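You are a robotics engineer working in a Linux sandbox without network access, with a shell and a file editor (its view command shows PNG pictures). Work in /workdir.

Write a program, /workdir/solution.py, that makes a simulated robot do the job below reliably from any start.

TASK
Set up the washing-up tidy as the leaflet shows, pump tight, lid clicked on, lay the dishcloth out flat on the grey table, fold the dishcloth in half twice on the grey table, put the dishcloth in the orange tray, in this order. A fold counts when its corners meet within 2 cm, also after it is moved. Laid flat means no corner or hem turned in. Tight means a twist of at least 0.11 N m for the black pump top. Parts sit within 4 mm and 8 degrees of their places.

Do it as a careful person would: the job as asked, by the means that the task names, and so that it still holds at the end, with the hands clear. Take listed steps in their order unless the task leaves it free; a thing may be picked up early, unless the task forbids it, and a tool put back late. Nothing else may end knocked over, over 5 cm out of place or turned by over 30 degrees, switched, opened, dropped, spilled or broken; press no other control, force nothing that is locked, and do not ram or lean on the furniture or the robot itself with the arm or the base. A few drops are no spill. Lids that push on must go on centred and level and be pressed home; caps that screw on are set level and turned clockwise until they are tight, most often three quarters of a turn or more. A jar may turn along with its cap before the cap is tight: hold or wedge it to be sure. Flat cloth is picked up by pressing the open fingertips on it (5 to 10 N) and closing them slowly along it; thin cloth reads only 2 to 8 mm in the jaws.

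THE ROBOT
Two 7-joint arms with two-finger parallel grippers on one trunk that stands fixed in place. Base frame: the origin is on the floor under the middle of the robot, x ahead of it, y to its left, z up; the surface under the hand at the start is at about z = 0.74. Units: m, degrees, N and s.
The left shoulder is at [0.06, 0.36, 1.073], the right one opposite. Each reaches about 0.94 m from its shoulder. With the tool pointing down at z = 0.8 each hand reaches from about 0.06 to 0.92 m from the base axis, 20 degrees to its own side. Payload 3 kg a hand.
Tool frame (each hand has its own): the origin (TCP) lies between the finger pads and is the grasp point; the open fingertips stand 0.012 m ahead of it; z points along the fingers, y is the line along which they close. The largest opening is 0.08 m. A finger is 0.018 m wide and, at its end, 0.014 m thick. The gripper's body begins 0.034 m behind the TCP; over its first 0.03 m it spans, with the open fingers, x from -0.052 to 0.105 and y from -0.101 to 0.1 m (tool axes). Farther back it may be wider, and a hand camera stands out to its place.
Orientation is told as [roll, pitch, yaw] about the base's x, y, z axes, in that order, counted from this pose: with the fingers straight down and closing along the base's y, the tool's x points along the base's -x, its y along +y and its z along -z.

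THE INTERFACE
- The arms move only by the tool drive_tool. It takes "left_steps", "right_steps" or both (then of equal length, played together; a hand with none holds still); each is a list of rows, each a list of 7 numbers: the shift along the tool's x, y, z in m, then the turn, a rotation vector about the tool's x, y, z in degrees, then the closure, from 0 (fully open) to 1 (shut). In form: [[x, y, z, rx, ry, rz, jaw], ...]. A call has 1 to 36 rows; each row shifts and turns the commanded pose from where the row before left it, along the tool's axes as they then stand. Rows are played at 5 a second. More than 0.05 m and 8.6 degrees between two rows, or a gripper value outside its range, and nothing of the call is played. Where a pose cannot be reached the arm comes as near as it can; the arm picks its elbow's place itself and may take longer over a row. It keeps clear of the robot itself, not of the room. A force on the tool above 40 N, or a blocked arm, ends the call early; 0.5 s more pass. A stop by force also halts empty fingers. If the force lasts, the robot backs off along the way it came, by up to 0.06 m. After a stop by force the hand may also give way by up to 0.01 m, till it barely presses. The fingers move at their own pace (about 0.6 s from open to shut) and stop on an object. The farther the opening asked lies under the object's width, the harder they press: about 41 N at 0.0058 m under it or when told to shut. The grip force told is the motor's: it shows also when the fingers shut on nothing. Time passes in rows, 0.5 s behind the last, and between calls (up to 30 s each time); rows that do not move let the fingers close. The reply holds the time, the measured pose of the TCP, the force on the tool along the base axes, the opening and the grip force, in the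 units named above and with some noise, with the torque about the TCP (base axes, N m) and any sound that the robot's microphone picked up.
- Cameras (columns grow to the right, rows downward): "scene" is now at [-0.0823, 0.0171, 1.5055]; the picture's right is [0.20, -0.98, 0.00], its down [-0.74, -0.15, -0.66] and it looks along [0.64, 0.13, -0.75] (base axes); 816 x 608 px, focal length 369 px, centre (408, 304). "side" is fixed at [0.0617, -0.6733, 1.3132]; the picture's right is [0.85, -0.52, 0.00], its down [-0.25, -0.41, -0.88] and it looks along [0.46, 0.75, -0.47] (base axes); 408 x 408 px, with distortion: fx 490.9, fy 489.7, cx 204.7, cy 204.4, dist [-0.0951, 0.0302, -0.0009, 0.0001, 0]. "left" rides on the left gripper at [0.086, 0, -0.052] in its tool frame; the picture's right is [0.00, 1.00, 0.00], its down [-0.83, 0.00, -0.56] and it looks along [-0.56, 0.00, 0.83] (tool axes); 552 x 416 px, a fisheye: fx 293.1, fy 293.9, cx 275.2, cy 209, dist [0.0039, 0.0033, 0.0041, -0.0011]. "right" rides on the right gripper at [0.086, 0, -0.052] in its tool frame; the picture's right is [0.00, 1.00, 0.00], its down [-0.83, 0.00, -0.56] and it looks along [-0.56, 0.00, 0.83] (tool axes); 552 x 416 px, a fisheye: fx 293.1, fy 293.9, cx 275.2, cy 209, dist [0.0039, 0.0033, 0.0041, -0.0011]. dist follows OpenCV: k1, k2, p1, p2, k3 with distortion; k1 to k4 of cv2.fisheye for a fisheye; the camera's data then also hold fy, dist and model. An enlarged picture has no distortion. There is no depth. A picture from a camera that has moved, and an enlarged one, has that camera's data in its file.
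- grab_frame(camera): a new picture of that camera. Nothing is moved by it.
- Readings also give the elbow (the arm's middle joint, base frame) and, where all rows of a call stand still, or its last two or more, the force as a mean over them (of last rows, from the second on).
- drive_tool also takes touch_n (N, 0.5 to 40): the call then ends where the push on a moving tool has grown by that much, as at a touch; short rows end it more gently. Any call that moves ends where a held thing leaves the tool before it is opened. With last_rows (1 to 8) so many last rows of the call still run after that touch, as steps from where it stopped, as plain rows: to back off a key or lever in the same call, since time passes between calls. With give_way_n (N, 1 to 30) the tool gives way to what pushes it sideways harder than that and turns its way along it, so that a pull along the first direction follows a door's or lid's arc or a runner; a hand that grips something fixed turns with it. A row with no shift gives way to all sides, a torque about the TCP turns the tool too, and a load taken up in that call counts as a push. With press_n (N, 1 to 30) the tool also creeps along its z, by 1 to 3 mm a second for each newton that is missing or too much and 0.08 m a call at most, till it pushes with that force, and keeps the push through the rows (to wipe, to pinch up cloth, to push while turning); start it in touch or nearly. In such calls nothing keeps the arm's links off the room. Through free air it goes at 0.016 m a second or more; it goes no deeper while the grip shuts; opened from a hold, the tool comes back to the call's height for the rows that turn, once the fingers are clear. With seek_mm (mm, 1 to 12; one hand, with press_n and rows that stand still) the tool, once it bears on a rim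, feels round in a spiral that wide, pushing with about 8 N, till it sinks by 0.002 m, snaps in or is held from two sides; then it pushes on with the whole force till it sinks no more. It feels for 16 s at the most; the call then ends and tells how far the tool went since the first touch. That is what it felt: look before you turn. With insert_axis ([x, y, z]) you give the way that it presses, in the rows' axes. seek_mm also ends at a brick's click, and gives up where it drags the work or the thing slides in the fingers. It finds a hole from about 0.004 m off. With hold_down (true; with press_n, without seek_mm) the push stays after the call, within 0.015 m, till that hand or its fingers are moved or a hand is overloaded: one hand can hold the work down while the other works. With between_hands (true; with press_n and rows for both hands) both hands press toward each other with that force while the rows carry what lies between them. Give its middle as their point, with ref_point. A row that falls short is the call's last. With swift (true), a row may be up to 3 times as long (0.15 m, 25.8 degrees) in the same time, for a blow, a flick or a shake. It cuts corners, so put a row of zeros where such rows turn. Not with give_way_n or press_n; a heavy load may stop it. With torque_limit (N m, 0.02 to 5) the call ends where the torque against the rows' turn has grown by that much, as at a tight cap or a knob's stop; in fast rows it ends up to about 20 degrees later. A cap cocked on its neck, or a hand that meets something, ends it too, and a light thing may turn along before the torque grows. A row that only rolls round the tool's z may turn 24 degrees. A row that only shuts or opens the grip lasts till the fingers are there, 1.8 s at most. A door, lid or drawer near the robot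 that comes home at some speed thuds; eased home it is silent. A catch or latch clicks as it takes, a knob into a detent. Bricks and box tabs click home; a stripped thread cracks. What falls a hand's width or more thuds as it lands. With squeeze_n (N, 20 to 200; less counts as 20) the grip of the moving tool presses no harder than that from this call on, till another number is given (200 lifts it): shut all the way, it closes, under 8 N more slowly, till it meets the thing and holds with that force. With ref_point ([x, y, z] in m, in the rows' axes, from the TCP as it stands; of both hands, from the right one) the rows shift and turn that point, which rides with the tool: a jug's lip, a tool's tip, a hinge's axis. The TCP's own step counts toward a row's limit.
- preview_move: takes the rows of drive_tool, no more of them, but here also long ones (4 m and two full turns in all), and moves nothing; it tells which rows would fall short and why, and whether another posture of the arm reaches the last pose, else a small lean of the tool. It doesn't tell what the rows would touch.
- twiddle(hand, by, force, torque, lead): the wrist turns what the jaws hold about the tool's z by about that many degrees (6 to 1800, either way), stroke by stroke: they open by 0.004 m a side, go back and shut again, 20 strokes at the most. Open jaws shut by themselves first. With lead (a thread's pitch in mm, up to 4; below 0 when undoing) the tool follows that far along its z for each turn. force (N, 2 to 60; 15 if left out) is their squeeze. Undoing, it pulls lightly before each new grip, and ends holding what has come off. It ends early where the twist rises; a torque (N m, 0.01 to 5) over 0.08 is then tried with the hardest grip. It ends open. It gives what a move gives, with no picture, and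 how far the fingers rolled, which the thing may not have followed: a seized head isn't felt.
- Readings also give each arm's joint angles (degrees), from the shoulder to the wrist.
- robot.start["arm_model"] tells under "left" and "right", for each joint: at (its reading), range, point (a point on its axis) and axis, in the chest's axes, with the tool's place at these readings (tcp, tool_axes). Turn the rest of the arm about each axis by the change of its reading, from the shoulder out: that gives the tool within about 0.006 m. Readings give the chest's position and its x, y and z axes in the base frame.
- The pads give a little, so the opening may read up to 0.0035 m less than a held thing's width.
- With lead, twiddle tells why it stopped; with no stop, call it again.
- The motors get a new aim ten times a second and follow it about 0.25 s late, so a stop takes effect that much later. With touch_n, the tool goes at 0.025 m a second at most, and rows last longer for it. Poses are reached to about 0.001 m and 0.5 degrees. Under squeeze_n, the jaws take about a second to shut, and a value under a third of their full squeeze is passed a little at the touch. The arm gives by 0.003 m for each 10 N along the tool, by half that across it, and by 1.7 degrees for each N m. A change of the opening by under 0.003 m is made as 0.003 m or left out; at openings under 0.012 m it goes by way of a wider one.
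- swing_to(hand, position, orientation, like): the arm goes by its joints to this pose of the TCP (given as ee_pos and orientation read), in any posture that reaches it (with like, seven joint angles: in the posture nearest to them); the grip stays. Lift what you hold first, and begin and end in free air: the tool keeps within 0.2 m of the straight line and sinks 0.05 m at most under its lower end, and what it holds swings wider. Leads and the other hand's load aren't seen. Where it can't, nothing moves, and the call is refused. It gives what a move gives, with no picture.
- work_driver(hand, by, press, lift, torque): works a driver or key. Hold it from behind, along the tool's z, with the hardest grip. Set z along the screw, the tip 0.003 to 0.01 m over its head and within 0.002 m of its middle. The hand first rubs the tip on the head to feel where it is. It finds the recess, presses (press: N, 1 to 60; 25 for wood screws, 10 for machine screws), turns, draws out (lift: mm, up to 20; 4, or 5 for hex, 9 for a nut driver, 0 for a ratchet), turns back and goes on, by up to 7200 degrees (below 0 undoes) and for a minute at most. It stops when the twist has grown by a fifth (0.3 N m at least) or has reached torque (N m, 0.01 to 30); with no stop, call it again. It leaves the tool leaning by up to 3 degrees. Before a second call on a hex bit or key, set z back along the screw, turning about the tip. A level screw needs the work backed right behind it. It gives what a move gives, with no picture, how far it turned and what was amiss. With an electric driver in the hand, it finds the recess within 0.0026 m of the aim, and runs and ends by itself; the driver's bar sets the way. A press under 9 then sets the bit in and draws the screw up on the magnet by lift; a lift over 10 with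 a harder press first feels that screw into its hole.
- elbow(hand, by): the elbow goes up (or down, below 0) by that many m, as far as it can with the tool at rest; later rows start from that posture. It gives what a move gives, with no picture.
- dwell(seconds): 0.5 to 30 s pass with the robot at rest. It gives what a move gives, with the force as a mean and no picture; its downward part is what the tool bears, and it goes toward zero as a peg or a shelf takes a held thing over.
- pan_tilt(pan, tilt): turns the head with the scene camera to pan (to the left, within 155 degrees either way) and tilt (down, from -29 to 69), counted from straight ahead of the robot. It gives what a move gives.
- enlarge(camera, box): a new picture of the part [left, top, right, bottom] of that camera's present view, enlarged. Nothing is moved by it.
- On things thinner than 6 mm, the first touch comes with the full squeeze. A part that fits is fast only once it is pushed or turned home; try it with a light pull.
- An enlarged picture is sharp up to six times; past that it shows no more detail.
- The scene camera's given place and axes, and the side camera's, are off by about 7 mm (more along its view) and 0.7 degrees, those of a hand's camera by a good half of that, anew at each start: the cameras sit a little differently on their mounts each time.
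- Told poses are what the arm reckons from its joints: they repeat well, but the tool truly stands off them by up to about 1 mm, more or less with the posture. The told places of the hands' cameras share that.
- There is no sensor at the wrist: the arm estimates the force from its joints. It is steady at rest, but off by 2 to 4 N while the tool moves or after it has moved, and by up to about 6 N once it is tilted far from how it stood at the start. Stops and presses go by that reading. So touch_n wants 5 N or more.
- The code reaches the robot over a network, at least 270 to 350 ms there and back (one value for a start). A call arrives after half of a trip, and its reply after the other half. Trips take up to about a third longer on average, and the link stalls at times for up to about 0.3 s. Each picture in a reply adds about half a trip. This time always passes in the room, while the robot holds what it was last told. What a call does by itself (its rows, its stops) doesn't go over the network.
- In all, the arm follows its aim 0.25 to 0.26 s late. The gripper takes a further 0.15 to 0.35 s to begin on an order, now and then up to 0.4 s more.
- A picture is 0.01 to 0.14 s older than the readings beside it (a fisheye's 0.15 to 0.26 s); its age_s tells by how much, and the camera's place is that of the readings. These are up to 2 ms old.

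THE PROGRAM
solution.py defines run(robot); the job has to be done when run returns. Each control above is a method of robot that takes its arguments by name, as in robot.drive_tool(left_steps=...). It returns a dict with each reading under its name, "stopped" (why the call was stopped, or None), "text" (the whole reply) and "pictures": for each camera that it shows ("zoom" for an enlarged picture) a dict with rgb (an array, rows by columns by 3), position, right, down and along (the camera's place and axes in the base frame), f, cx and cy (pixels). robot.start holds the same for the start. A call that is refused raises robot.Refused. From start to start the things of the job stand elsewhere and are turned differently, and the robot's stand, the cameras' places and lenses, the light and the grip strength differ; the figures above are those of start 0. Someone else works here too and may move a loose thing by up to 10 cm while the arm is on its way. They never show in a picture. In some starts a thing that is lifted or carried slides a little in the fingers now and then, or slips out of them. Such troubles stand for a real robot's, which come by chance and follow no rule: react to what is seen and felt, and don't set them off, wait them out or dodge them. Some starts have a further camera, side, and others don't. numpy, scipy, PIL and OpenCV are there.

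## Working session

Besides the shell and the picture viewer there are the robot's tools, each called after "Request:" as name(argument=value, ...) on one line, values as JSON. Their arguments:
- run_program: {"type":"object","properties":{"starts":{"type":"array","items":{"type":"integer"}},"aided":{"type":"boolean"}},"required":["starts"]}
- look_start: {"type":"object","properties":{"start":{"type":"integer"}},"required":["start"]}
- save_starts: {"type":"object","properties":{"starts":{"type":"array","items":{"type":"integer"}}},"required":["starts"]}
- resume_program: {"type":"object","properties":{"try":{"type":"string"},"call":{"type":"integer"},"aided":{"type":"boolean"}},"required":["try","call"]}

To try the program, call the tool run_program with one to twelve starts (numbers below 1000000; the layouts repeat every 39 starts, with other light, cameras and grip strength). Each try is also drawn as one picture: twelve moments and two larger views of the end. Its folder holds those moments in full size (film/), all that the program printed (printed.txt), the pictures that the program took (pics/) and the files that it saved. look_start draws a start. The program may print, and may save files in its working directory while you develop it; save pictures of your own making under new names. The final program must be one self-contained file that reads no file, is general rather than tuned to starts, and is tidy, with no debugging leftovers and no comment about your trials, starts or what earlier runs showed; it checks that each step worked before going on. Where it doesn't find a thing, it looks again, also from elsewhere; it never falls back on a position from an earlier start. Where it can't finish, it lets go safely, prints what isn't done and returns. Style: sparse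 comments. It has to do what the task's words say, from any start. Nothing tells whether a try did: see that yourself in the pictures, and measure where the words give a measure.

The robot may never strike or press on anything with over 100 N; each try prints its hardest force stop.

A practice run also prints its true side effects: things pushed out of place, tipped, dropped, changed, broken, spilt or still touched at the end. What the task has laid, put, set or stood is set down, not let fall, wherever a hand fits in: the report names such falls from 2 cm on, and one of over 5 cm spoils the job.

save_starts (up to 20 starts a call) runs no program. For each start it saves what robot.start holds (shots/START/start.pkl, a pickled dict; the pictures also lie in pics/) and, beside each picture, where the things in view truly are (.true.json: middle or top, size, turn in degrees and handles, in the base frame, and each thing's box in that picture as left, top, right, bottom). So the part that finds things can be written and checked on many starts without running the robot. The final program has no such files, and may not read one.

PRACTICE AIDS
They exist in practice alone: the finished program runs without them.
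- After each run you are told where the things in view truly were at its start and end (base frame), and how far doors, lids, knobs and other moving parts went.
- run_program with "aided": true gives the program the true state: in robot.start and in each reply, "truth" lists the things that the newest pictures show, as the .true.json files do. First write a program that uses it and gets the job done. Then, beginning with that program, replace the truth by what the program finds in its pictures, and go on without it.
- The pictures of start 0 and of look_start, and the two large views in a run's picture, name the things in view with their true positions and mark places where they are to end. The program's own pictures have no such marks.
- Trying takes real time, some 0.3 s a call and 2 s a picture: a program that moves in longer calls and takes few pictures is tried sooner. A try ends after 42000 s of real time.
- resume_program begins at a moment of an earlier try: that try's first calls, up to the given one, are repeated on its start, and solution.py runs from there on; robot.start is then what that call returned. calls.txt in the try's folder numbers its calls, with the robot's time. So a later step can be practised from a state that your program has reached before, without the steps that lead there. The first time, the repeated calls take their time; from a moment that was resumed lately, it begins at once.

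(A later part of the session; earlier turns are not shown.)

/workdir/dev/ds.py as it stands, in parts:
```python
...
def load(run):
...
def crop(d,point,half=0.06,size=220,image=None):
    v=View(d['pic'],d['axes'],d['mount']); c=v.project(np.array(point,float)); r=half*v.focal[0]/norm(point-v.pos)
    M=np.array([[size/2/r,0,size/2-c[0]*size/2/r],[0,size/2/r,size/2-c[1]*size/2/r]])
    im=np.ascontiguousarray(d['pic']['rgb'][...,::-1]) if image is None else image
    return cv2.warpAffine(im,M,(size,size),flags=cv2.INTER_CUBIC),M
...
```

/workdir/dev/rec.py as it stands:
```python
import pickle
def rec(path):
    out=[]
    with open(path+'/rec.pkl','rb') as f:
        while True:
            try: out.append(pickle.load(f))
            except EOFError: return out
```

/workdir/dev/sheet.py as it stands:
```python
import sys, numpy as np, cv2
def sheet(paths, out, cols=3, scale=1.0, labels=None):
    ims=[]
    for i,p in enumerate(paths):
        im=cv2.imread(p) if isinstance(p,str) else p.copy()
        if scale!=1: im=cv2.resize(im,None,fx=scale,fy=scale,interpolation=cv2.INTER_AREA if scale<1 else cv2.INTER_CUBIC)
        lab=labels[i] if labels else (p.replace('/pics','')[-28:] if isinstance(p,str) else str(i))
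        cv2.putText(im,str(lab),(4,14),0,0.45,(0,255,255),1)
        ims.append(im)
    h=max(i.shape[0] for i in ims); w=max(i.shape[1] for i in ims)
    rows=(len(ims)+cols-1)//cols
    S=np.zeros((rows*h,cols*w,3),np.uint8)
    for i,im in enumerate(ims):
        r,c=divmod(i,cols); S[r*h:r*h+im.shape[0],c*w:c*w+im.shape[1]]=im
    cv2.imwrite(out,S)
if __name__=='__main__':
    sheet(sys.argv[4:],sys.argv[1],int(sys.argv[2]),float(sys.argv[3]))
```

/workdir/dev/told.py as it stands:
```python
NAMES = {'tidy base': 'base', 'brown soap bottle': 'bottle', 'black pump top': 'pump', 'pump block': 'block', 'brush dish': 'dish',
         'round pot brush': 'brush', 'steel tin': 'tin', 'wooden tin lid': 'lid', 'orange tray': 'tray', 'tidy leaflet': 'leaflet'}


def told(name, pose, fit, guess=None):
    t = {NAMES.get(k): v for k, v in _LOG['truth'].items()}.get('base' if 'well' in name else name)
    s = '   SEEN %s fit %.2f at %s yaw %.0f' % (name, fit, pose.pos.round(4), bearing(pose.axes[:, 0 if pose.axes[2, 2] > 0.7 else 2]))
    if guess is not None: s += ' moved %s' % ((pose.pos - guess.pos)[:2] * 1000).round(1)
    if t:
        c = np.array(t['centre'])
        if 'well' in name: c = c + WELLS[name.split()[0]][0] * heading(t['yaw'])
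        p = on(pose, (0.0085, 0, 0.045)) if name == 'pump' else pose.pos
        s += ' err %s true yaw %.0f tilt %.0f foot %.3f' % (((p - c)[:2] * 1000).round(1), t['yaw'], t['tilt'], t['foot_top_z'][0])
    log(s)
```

```bash
cd /workdir/dev; cat > v23.py <<'E'
from ds import *
from sheet import sheet
ims=[];L=[]
for run in sorted(glob.glob('/workdir/runs/02[67]_start*')):
    c={}
    for d in load(run):
        for n in('tin','bottle','brush','dish','lid'):
            t=d['T'].get(n)
            if not t or n not in d['fresh'] or t['tilt']<20 or t['centre'][2]>.8: continue
            c[n]=c.get(n,0)+1
            if c[n]<=(9 if n=='tin' else 4): ims.append(crop(d,np.array(t['centre']),.08,230)[0]); L.append('%s %s#%d %s t%d'%(run[-11:-8],run[-2:],d['n'],n,t['tilt']))
            if c[n]==1: print(run,d['n'],t)
sheet(ims,'v/a.png',7,1,L)
E
python3 v23.py
```

```text
/workdir/runs/026_start40 65 {'name': 'brown soap bottle', 'centre': [0.559, 0.356, 0.771], 'size': [0.05, 0.05, 0.098], 'yaw': -22.0, 'tilt': 106, 'foot_top_z': [0.729, 0.814]}
/workdir/runs/026_start42 87 {'name': 'brown soap bottle', 'centre': [0.403, 0.425, 0.765], 'size': [0.05, 0.05, 0.098], 'yaw': 126.0, 'tilt': 90, 'foot_top_z': [0.74, 0.791]}
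/workdir/runs/026_start47 82 {'name': 'brown soap bottle', 'centre': [0.568, 0.503, 0.776], 'size': [0.05, 0.05, 0.098], 'yaw': -6.0, 'tilt': 109, 'foot_top_z': [0.732, 0.819]}
/workdir/runs/026_start49 56 {'name': 'brown soap bottle', 'centre': [0.669, 0.467, 0.8], 'size': [0.05, 0.05, 0.098], 'yaw': -29.0, 'tilt': 28, 'foot_top_z': [0.745, 0.855]}
/workdir/runs/026_start50 54 {'name': 'brown soap bottle', 'centre': [0.621, 0.461, 0.787], 'size': [0.05, 0.05, 0.098], 'yaw': -4.0, 'tilt': 92, 'foot_top_z': [0.749, 0.824]}
/workdir/runs/026_start51 178 {'name': 'brown soap bottle', 'centre': [0.907, 0.302, 0.768], 'size': [0.05, 0.05, 0.098], 'yaw': 32.0, 'tilt': 86, 'foot_top_z': [0.73, 0.806]}
/workdir/runs/026_start52 97 {'name': 'brown soap bottle', 'centre': [0.741, 0.38, 0.786], 'size': [0.05, 0.05, 0.098], 'yaw': -67.0, 'tilt': 106, 'foot_top_z': [0.739, 0.833]}
/workdir/runs/027_start42 304 {'name': 'steel tin', 'centre': [0.667, 0.309, 0.762], 'size': [0.044, 0.044, 0.075], 'yaw': -164.0, 'tilt': 90, 'foot_top_z': [0.739, 0.785]}
/workdir/runs/027_start51 243 {'name': 'brown soap bottle', 'centre': [0.841, 0.309, 0.784], 'size': [0.05, 0.05, 0.098], 'yaw': 97.0, 'tilt': 96, 'foot_top_z': [0.747, 0.821]}
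```

View /workdir/dev/v/a.png

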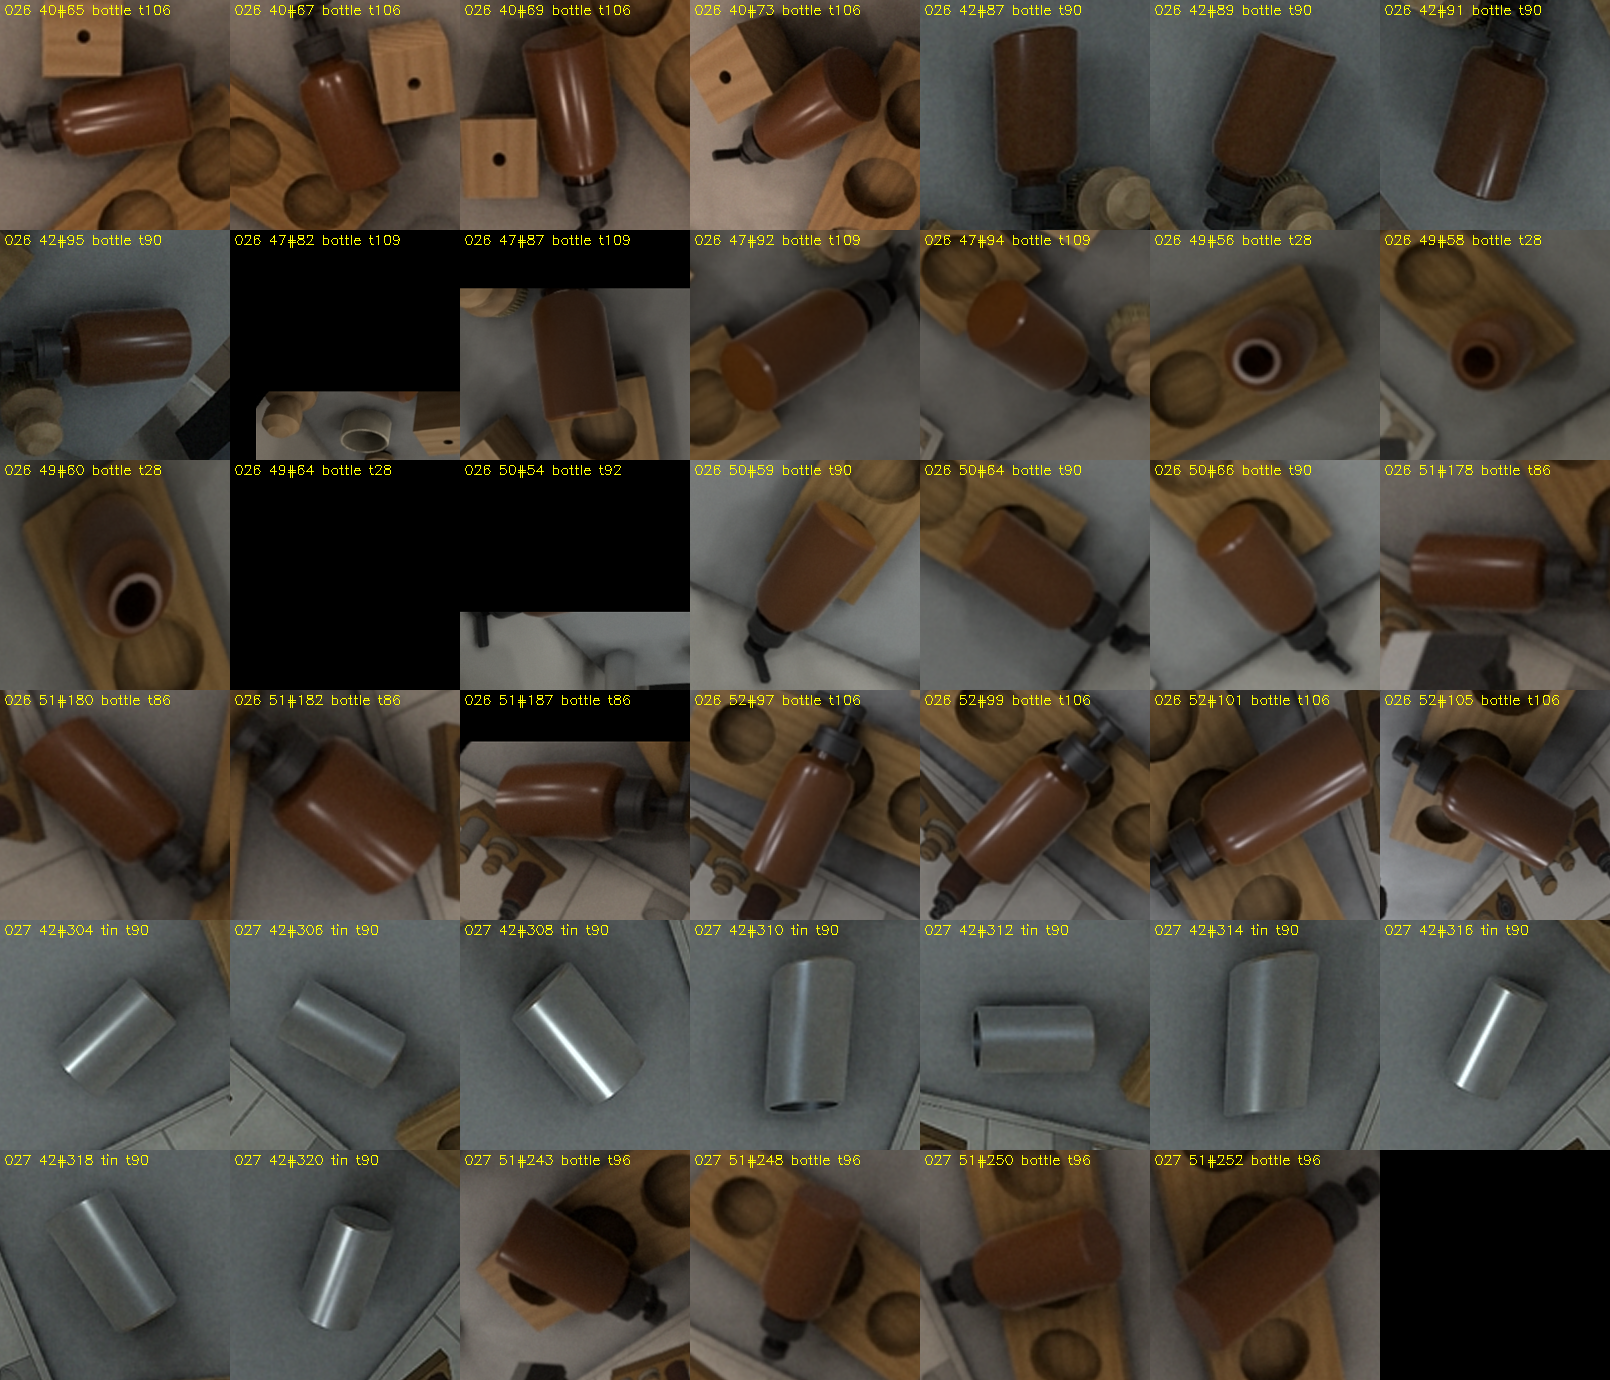

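```bash
cd /workdir; grep -E "SEEN pump|PLAN (pump|relay)|TROUBLE|short by|gap 0|SEEN bottle" runs/027_start43/log.txt | head -44 | cut -c1-150; grep -B6 -A1 "grip on the dish" runs/027_start43/log.txt | cut -c1-170| sed -e 's/ T\[[^]]*\]//'; grep -A14 "grip on the dish" runs/027_start43/log.txt | grep "SEEN dish"; for s in 39 55; do grep -E "SEEN pump|PLAN (pump|relay)|TROUBLE|gap 0" runs/027_start$s/log.txt | head -12 | cut -c1-150; done
```

```text
   SEEN bottle fit 1.09 at [0.607  0.5376 0.74  ] yaw 0 err [-1.  -1.4] true yaw -74 tilt 0 foot 0.740
   SEEN pump fit 1.30 at [0.4535 0.4027 0.7763] yaw 107 err [-1.   4.8] true yaw -164 tilt 90 foot 0.728
   SEEN bottle fit 1.67 at [0.6084 0.5391 0.74  ] yaw 0 err [0.4 0.1] true yaw -74 tilt 0 foot 0.740
   SEEN pump fit 1.22 at [0.4548 0.405  0.7763] yaw 109 err [-1.2  6.3] true yaw -164 tilt 90 foot 0.728
   SEEN bottle fit 1.70 at [0.6071 0.5401 0.74  ] yaw 0 moved [-1.3  1. ] err [-0.9  1.1] true yaw -74 tilt 0 foot 0.740
   gap 0.049
   SEEN bottle well fit 0.85 at [0.7947 0.3894 0.74  ] yaw 0 moved [-0.   0.1] err [-0.4  0.4] true yaw 121 tilt 0 foot 0.740
   short by 0.0004
   SEEN bottle fit 1.72 at [0.7948 0.3894 0.746 ] yaw 20 moved [-0.1 -0. ] err [-1.2  1.4] true yaw -54 tilt 0 foot 0.746
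   SEEN pump fit 1.53 at [0.4491 0.3998 0.7763] yaw 103 moved [-5.7 -5.2] err [-2.7  3.3] true yaw -164 tilt 90 foot 0.728
   gap 0.0333
PLAN relay 0.034 [0.4796 0.1587 0.7609] 3.4
   short by 0.0038
   SEEN pump fit 1.37 at [0.4485 0.1242 0.757 ] yaw 41 err [ 2.6 -0.7] true yaw 65 tilt 108 foot 0.727
PLAN pump 3.4 -45.0 0.062 room 0.0022 0.0267
   SEEN pump fit 1.71 at [0.443  0.1259 0.757 ] yaw 36 moved [-5.5  1.7] err [ 0.1 -1.6] true yaw 65 tilt 108 foot 0.727
   gap 0.0333
   SEEN bottle fit 1.67 at [0.794  0.3904 0.746 ] yaw 20 moved [-0.9  2.2] err [-2.   2.4] true yaw -54 tilt 0 foot 0.746
   short by 0.0391
TROUBLE the pump does not go into its place
   short by -0.0004
   SEEN pump fit 1.33 at [0.4492 0.1242 0.757 ] yaw 40 err [ 2.4 -0.7] true yaw 65 tilt 107 foot 0.727
PLAN pump 3.4 -45.0 0.062 room 0.0022 0.0267
   SEEN pump fit 1.74 at [0.4442 0.1253 0.757 ] yaw 36 moved [-5.   1.1] err [-0.1 -1.8] true yaw 65 tilt 107 foot 0.727
   gap 0.0333
   SEEN bottle fit 1.67 at [0.7956 0.3905 0.746 ] yaw 20 moved [0.7 2.3] err [-1.4  2.5] true yaw -54 tilt 0 foot 0.746
   short by 0.0388
TROUBLE the pump does not go into its place
   short by -0.0002
   SEEN pump fit 1.32 at [0.4466 0.1268 0.7763] yaw 36 err [-0.2 -0.3] true yaw 66 tilt 107 foot 0.727
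PLAN pump 4.4 -55.0 0.062 room 0.0034 0.0236
   SEEN pump fit 1.70 at [0.4472 0.1277 0.7763] yaw 35 moved [0.6 0.9] err [1. 0.] true yaw 66 tilt 107 foot 0.727
   gap 0.0329
   SEEN bottle fit 1.38 at [0.7946 0.3891 0.746 ] yaw 20 moved [-0.3  1.1] err [-2.4  1.1] true yaw -54 tilt 0 foot 0.746
   short by 0.0085
   short by 0.0007
   SEEN pump fit 1.38 at [0.798  0.3858 0.786 ] yaw 45 moved [ 2.7 -3.1] err [ 4.  -2.3] true yaw 142 tilt 0 foot 0.786
   SEEN pump fit 1.24 at [0.7974 0.3858 0.786 ] yaw 56 moved [ 2.1 -3.1] err [ 2.1 -1.2] true yaw 142 tilt 0 foot 0.786
TROUBLE the grip on the pump has missed
   SEEN pump fit 1.27 at [0.796  0.3881 0.786 ] yaw 52 moved [1.6 0.3] err [ 0.3 -2.2] true yaw 141 tilt 0 foot 0.786
   SEEN pump fit 1.23 at [0.7943 0.3873 0.786 ] yaw 56 moved [-0.1 -0.5] err [-1.   0.4] true yaw 143 tilt 0 foot 0.782
   SEEN pump fit 1.26 at [0.7939 0.3871 0.786 ] yaw 29 moved [-0.5 -0.7] err [-0.6  0.2] true yaw 116 tilt 0 foot 0.782
   gap 0.0
TROUBLE the grip on the dish has missed
  #208 t-1.0 grab_ {'camera': 'left'}   
   SEEN dish fit 1.23 at [0.4618 0.563  0.74  ] yaw 0 moved [-0.3 -0.8] err [-0.2 -1. ] true yaw -55 tilt 0 foot 0.740
  #209 t510.8 drive[1]  L[0.4619,0.5633,0.8306] o[0.0,-9.9,89.9] F[-1.8,-0.8,0.5] g0.0759  
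  #210 t514.0 drive[2] {'touch_n': 8} L[0.4618,0.563,0.7704] o[0.0,-9.9,89.9] F[-1.9,1.1,1.1] g0.0759  
  #211 t515.7 drive[1]  L[0.4618,0.5631,0.7705] o[0.0,-9.9,89.9] F[-2.0,0.9,0.8] g0.0000  
   gap 0.0
TROUBLE the grip on the dish has missed
  #212 t516.7 drive[1]  L[0.4618,0.5631,0.7705] o[0.0,-9.9,89.9] F[-2.0,0.9,0.9] g0.0000  
   SEEN dish fit 1.31 at [0.5464 0.5418 0.74  ] yaw 0 err [ 0.4 -0.2] true yaw -54 tilt 0 foot 0.740
   SEEN pump fit 1.35 at [0.6413 0.3508 0.7763] yaw -156 err [-0.2 -0.8] true yaw -64 tilt 90 foot 0.728
   SEEN pump fit 1.41 at [0.6411 0.3502 0.7763] yaw -156 err [-0.2 -1.8] true yaw -64 tilt 90 foot 0.728
   gap 0.0489
   SEEN pump fit 1.33 at [0.6391 0.3573 0.7763] yaw -146 moved [-2.   7.1] err [ 2.3 -0.1] true yaw -64 tilt 90 foot 0.728
   gap 0.0435
TROUBLE the grip on the pump has missed
   SEEN pump fit 1.70 at [0.6436 0.352  0.757 ] yaw -155 err [ 0.2 -1.3] true yaw -64 tilt 90 foot 0.728
PLAN pump 6.1 -65.0 0.062 room 0.0023 0.0236
   SEEN pump fit 1.97 at [0.6435 0.3519 0.757 ] yaw -155 moved [-0.1 -0.1] err [-0.  -1.2] true yaw -64 tilt 90 foot 0.728
   gap 0.0329
   SEEN pump fit 1.37 at [0.7397 0.326  0.786 ] yaw 61 moved [ 2.1 -0.3] err [ 4.8 -0.5] true yaw 170 tilt 0 foot 0.786
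   SEEN pump fit 1.10 at [0.7369 0.3223 0.786 ] yaw 47 moved [-0.7 -4. ] err [ 3.7 -5.5] true yaw 170 tilt 0 foot 0.786
   SEEN pump fit 1.35 at [0.5476 0.4358 0.757 ] yaw -81 err [-2.7 -0.5] true yaw -52 tilt 107 foot 0.727
   SEEN pump fit 1.40 at [0.5479 0.4352 0.757 ] yaw -80 err [-1.3 -0.6] true yaw -52 tilt 107 foot 0.727
   gap 0.0487
   SEEN pump fit 1.61 at [0.5628 0.4398 0.757 ] yaw -92 moved [14.8  4.6] err [4.  1.6] true yaw -52 tilt 107 foot 0.727
   gap 0.0394
TROUBLE the pump has slipped
   SEEN pump fit 1.65 at [0.5547 0.4276 0.7763] yaw -85 err [-1.2  1.1] true yaw -56 tilt 107 foot 0.727
   SEEN pump fit 1.75 at [0.5519 0.4263 0.7763] yaw -83 moved [-2.7 -1.3] err [-2.7  0.2] true yaw -56 tilt 107 foot 0.727
   gap 0.0394
PLAN relay 0.04 [0.4722 0.1392 0.7742] 3.3
   SEEN pump fit 1.77 at [0.5078 0.1953 0.757 ] yaw -122 err [-3.2 -2.1] true yaw -31 tilt 90 foot 0.728
PLAN pump 3.1 -45.0 0.062 room 0.0022 0.0185
```

```bash
cd /workdir; ls; ls src dev | head -100; wc -l src/*.py dev/cl4.py dev/cl3.py dev/x2.py dev/x.py dev/x0.py; cat dev/b.sh
```

```text
dev
pics
runs
shots
solution.py
src
start0
dev:
__pycache__
aided.py
asm0.py
b.sh
build.py
bx.sh
cl0.py
cl1.py
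cl2.py
cl3.py
cl4.py
data.py
devhead.py
ds.py
exp1.py
fake.py
g1.py
k1.py
k2.py
kin0.py
lay.py
lay2.py
lay3.py
lg.sh
lib0.py
mod.py
mounts.pkl
obs0.pkl
obs1.pkl
p1.py
p2.py
p3.py
p4.py
pic.py
plan_view.py
q.py
r_asm.py
rec.py
seen.pkl
sheet.py
surveys.py
t1.py
t2.py
t3.py
told.py
truth.py
tw.py
tw2.py
v
v1.py
v10.py
v11.py
v12.py
v13.py
v14.py
v15.py
v16.py
v17.py
v18.py
v19.py
v2.py
v20.py
v21.py
v22.py
v23.py
v3.py
v4.py
v5.py
v6.py
v7.py
v8.py
v9.py
vd.py
x.py
x0.py
x1.py
x2.py

src:
a_core.py
b_room.py
c_view.py
d_parts.py
e_sheet.py
f_tidy.py
   436 src/a_core.py
    75 src/b_room.py
    66 src/c_view.py
   282 src/d_parts.py
   142 src/e_sheet.py
   296 src/f_tidy.py
   404 dev/cl4.py
   526 dev/cl3.py
   163 dev/x2.py
    27 dev/x.py
    58 dev/x0.py
  2475 total
cd /workdir; python3 dev/build.py $2 src/a_core.py src/b_room.py src/c_view.py dev/told.py src/e_sheet.py src/d_parts.py src/f_tidy.py $(ls src/g_*.py 2>/dev/null) dev/$1.py
```

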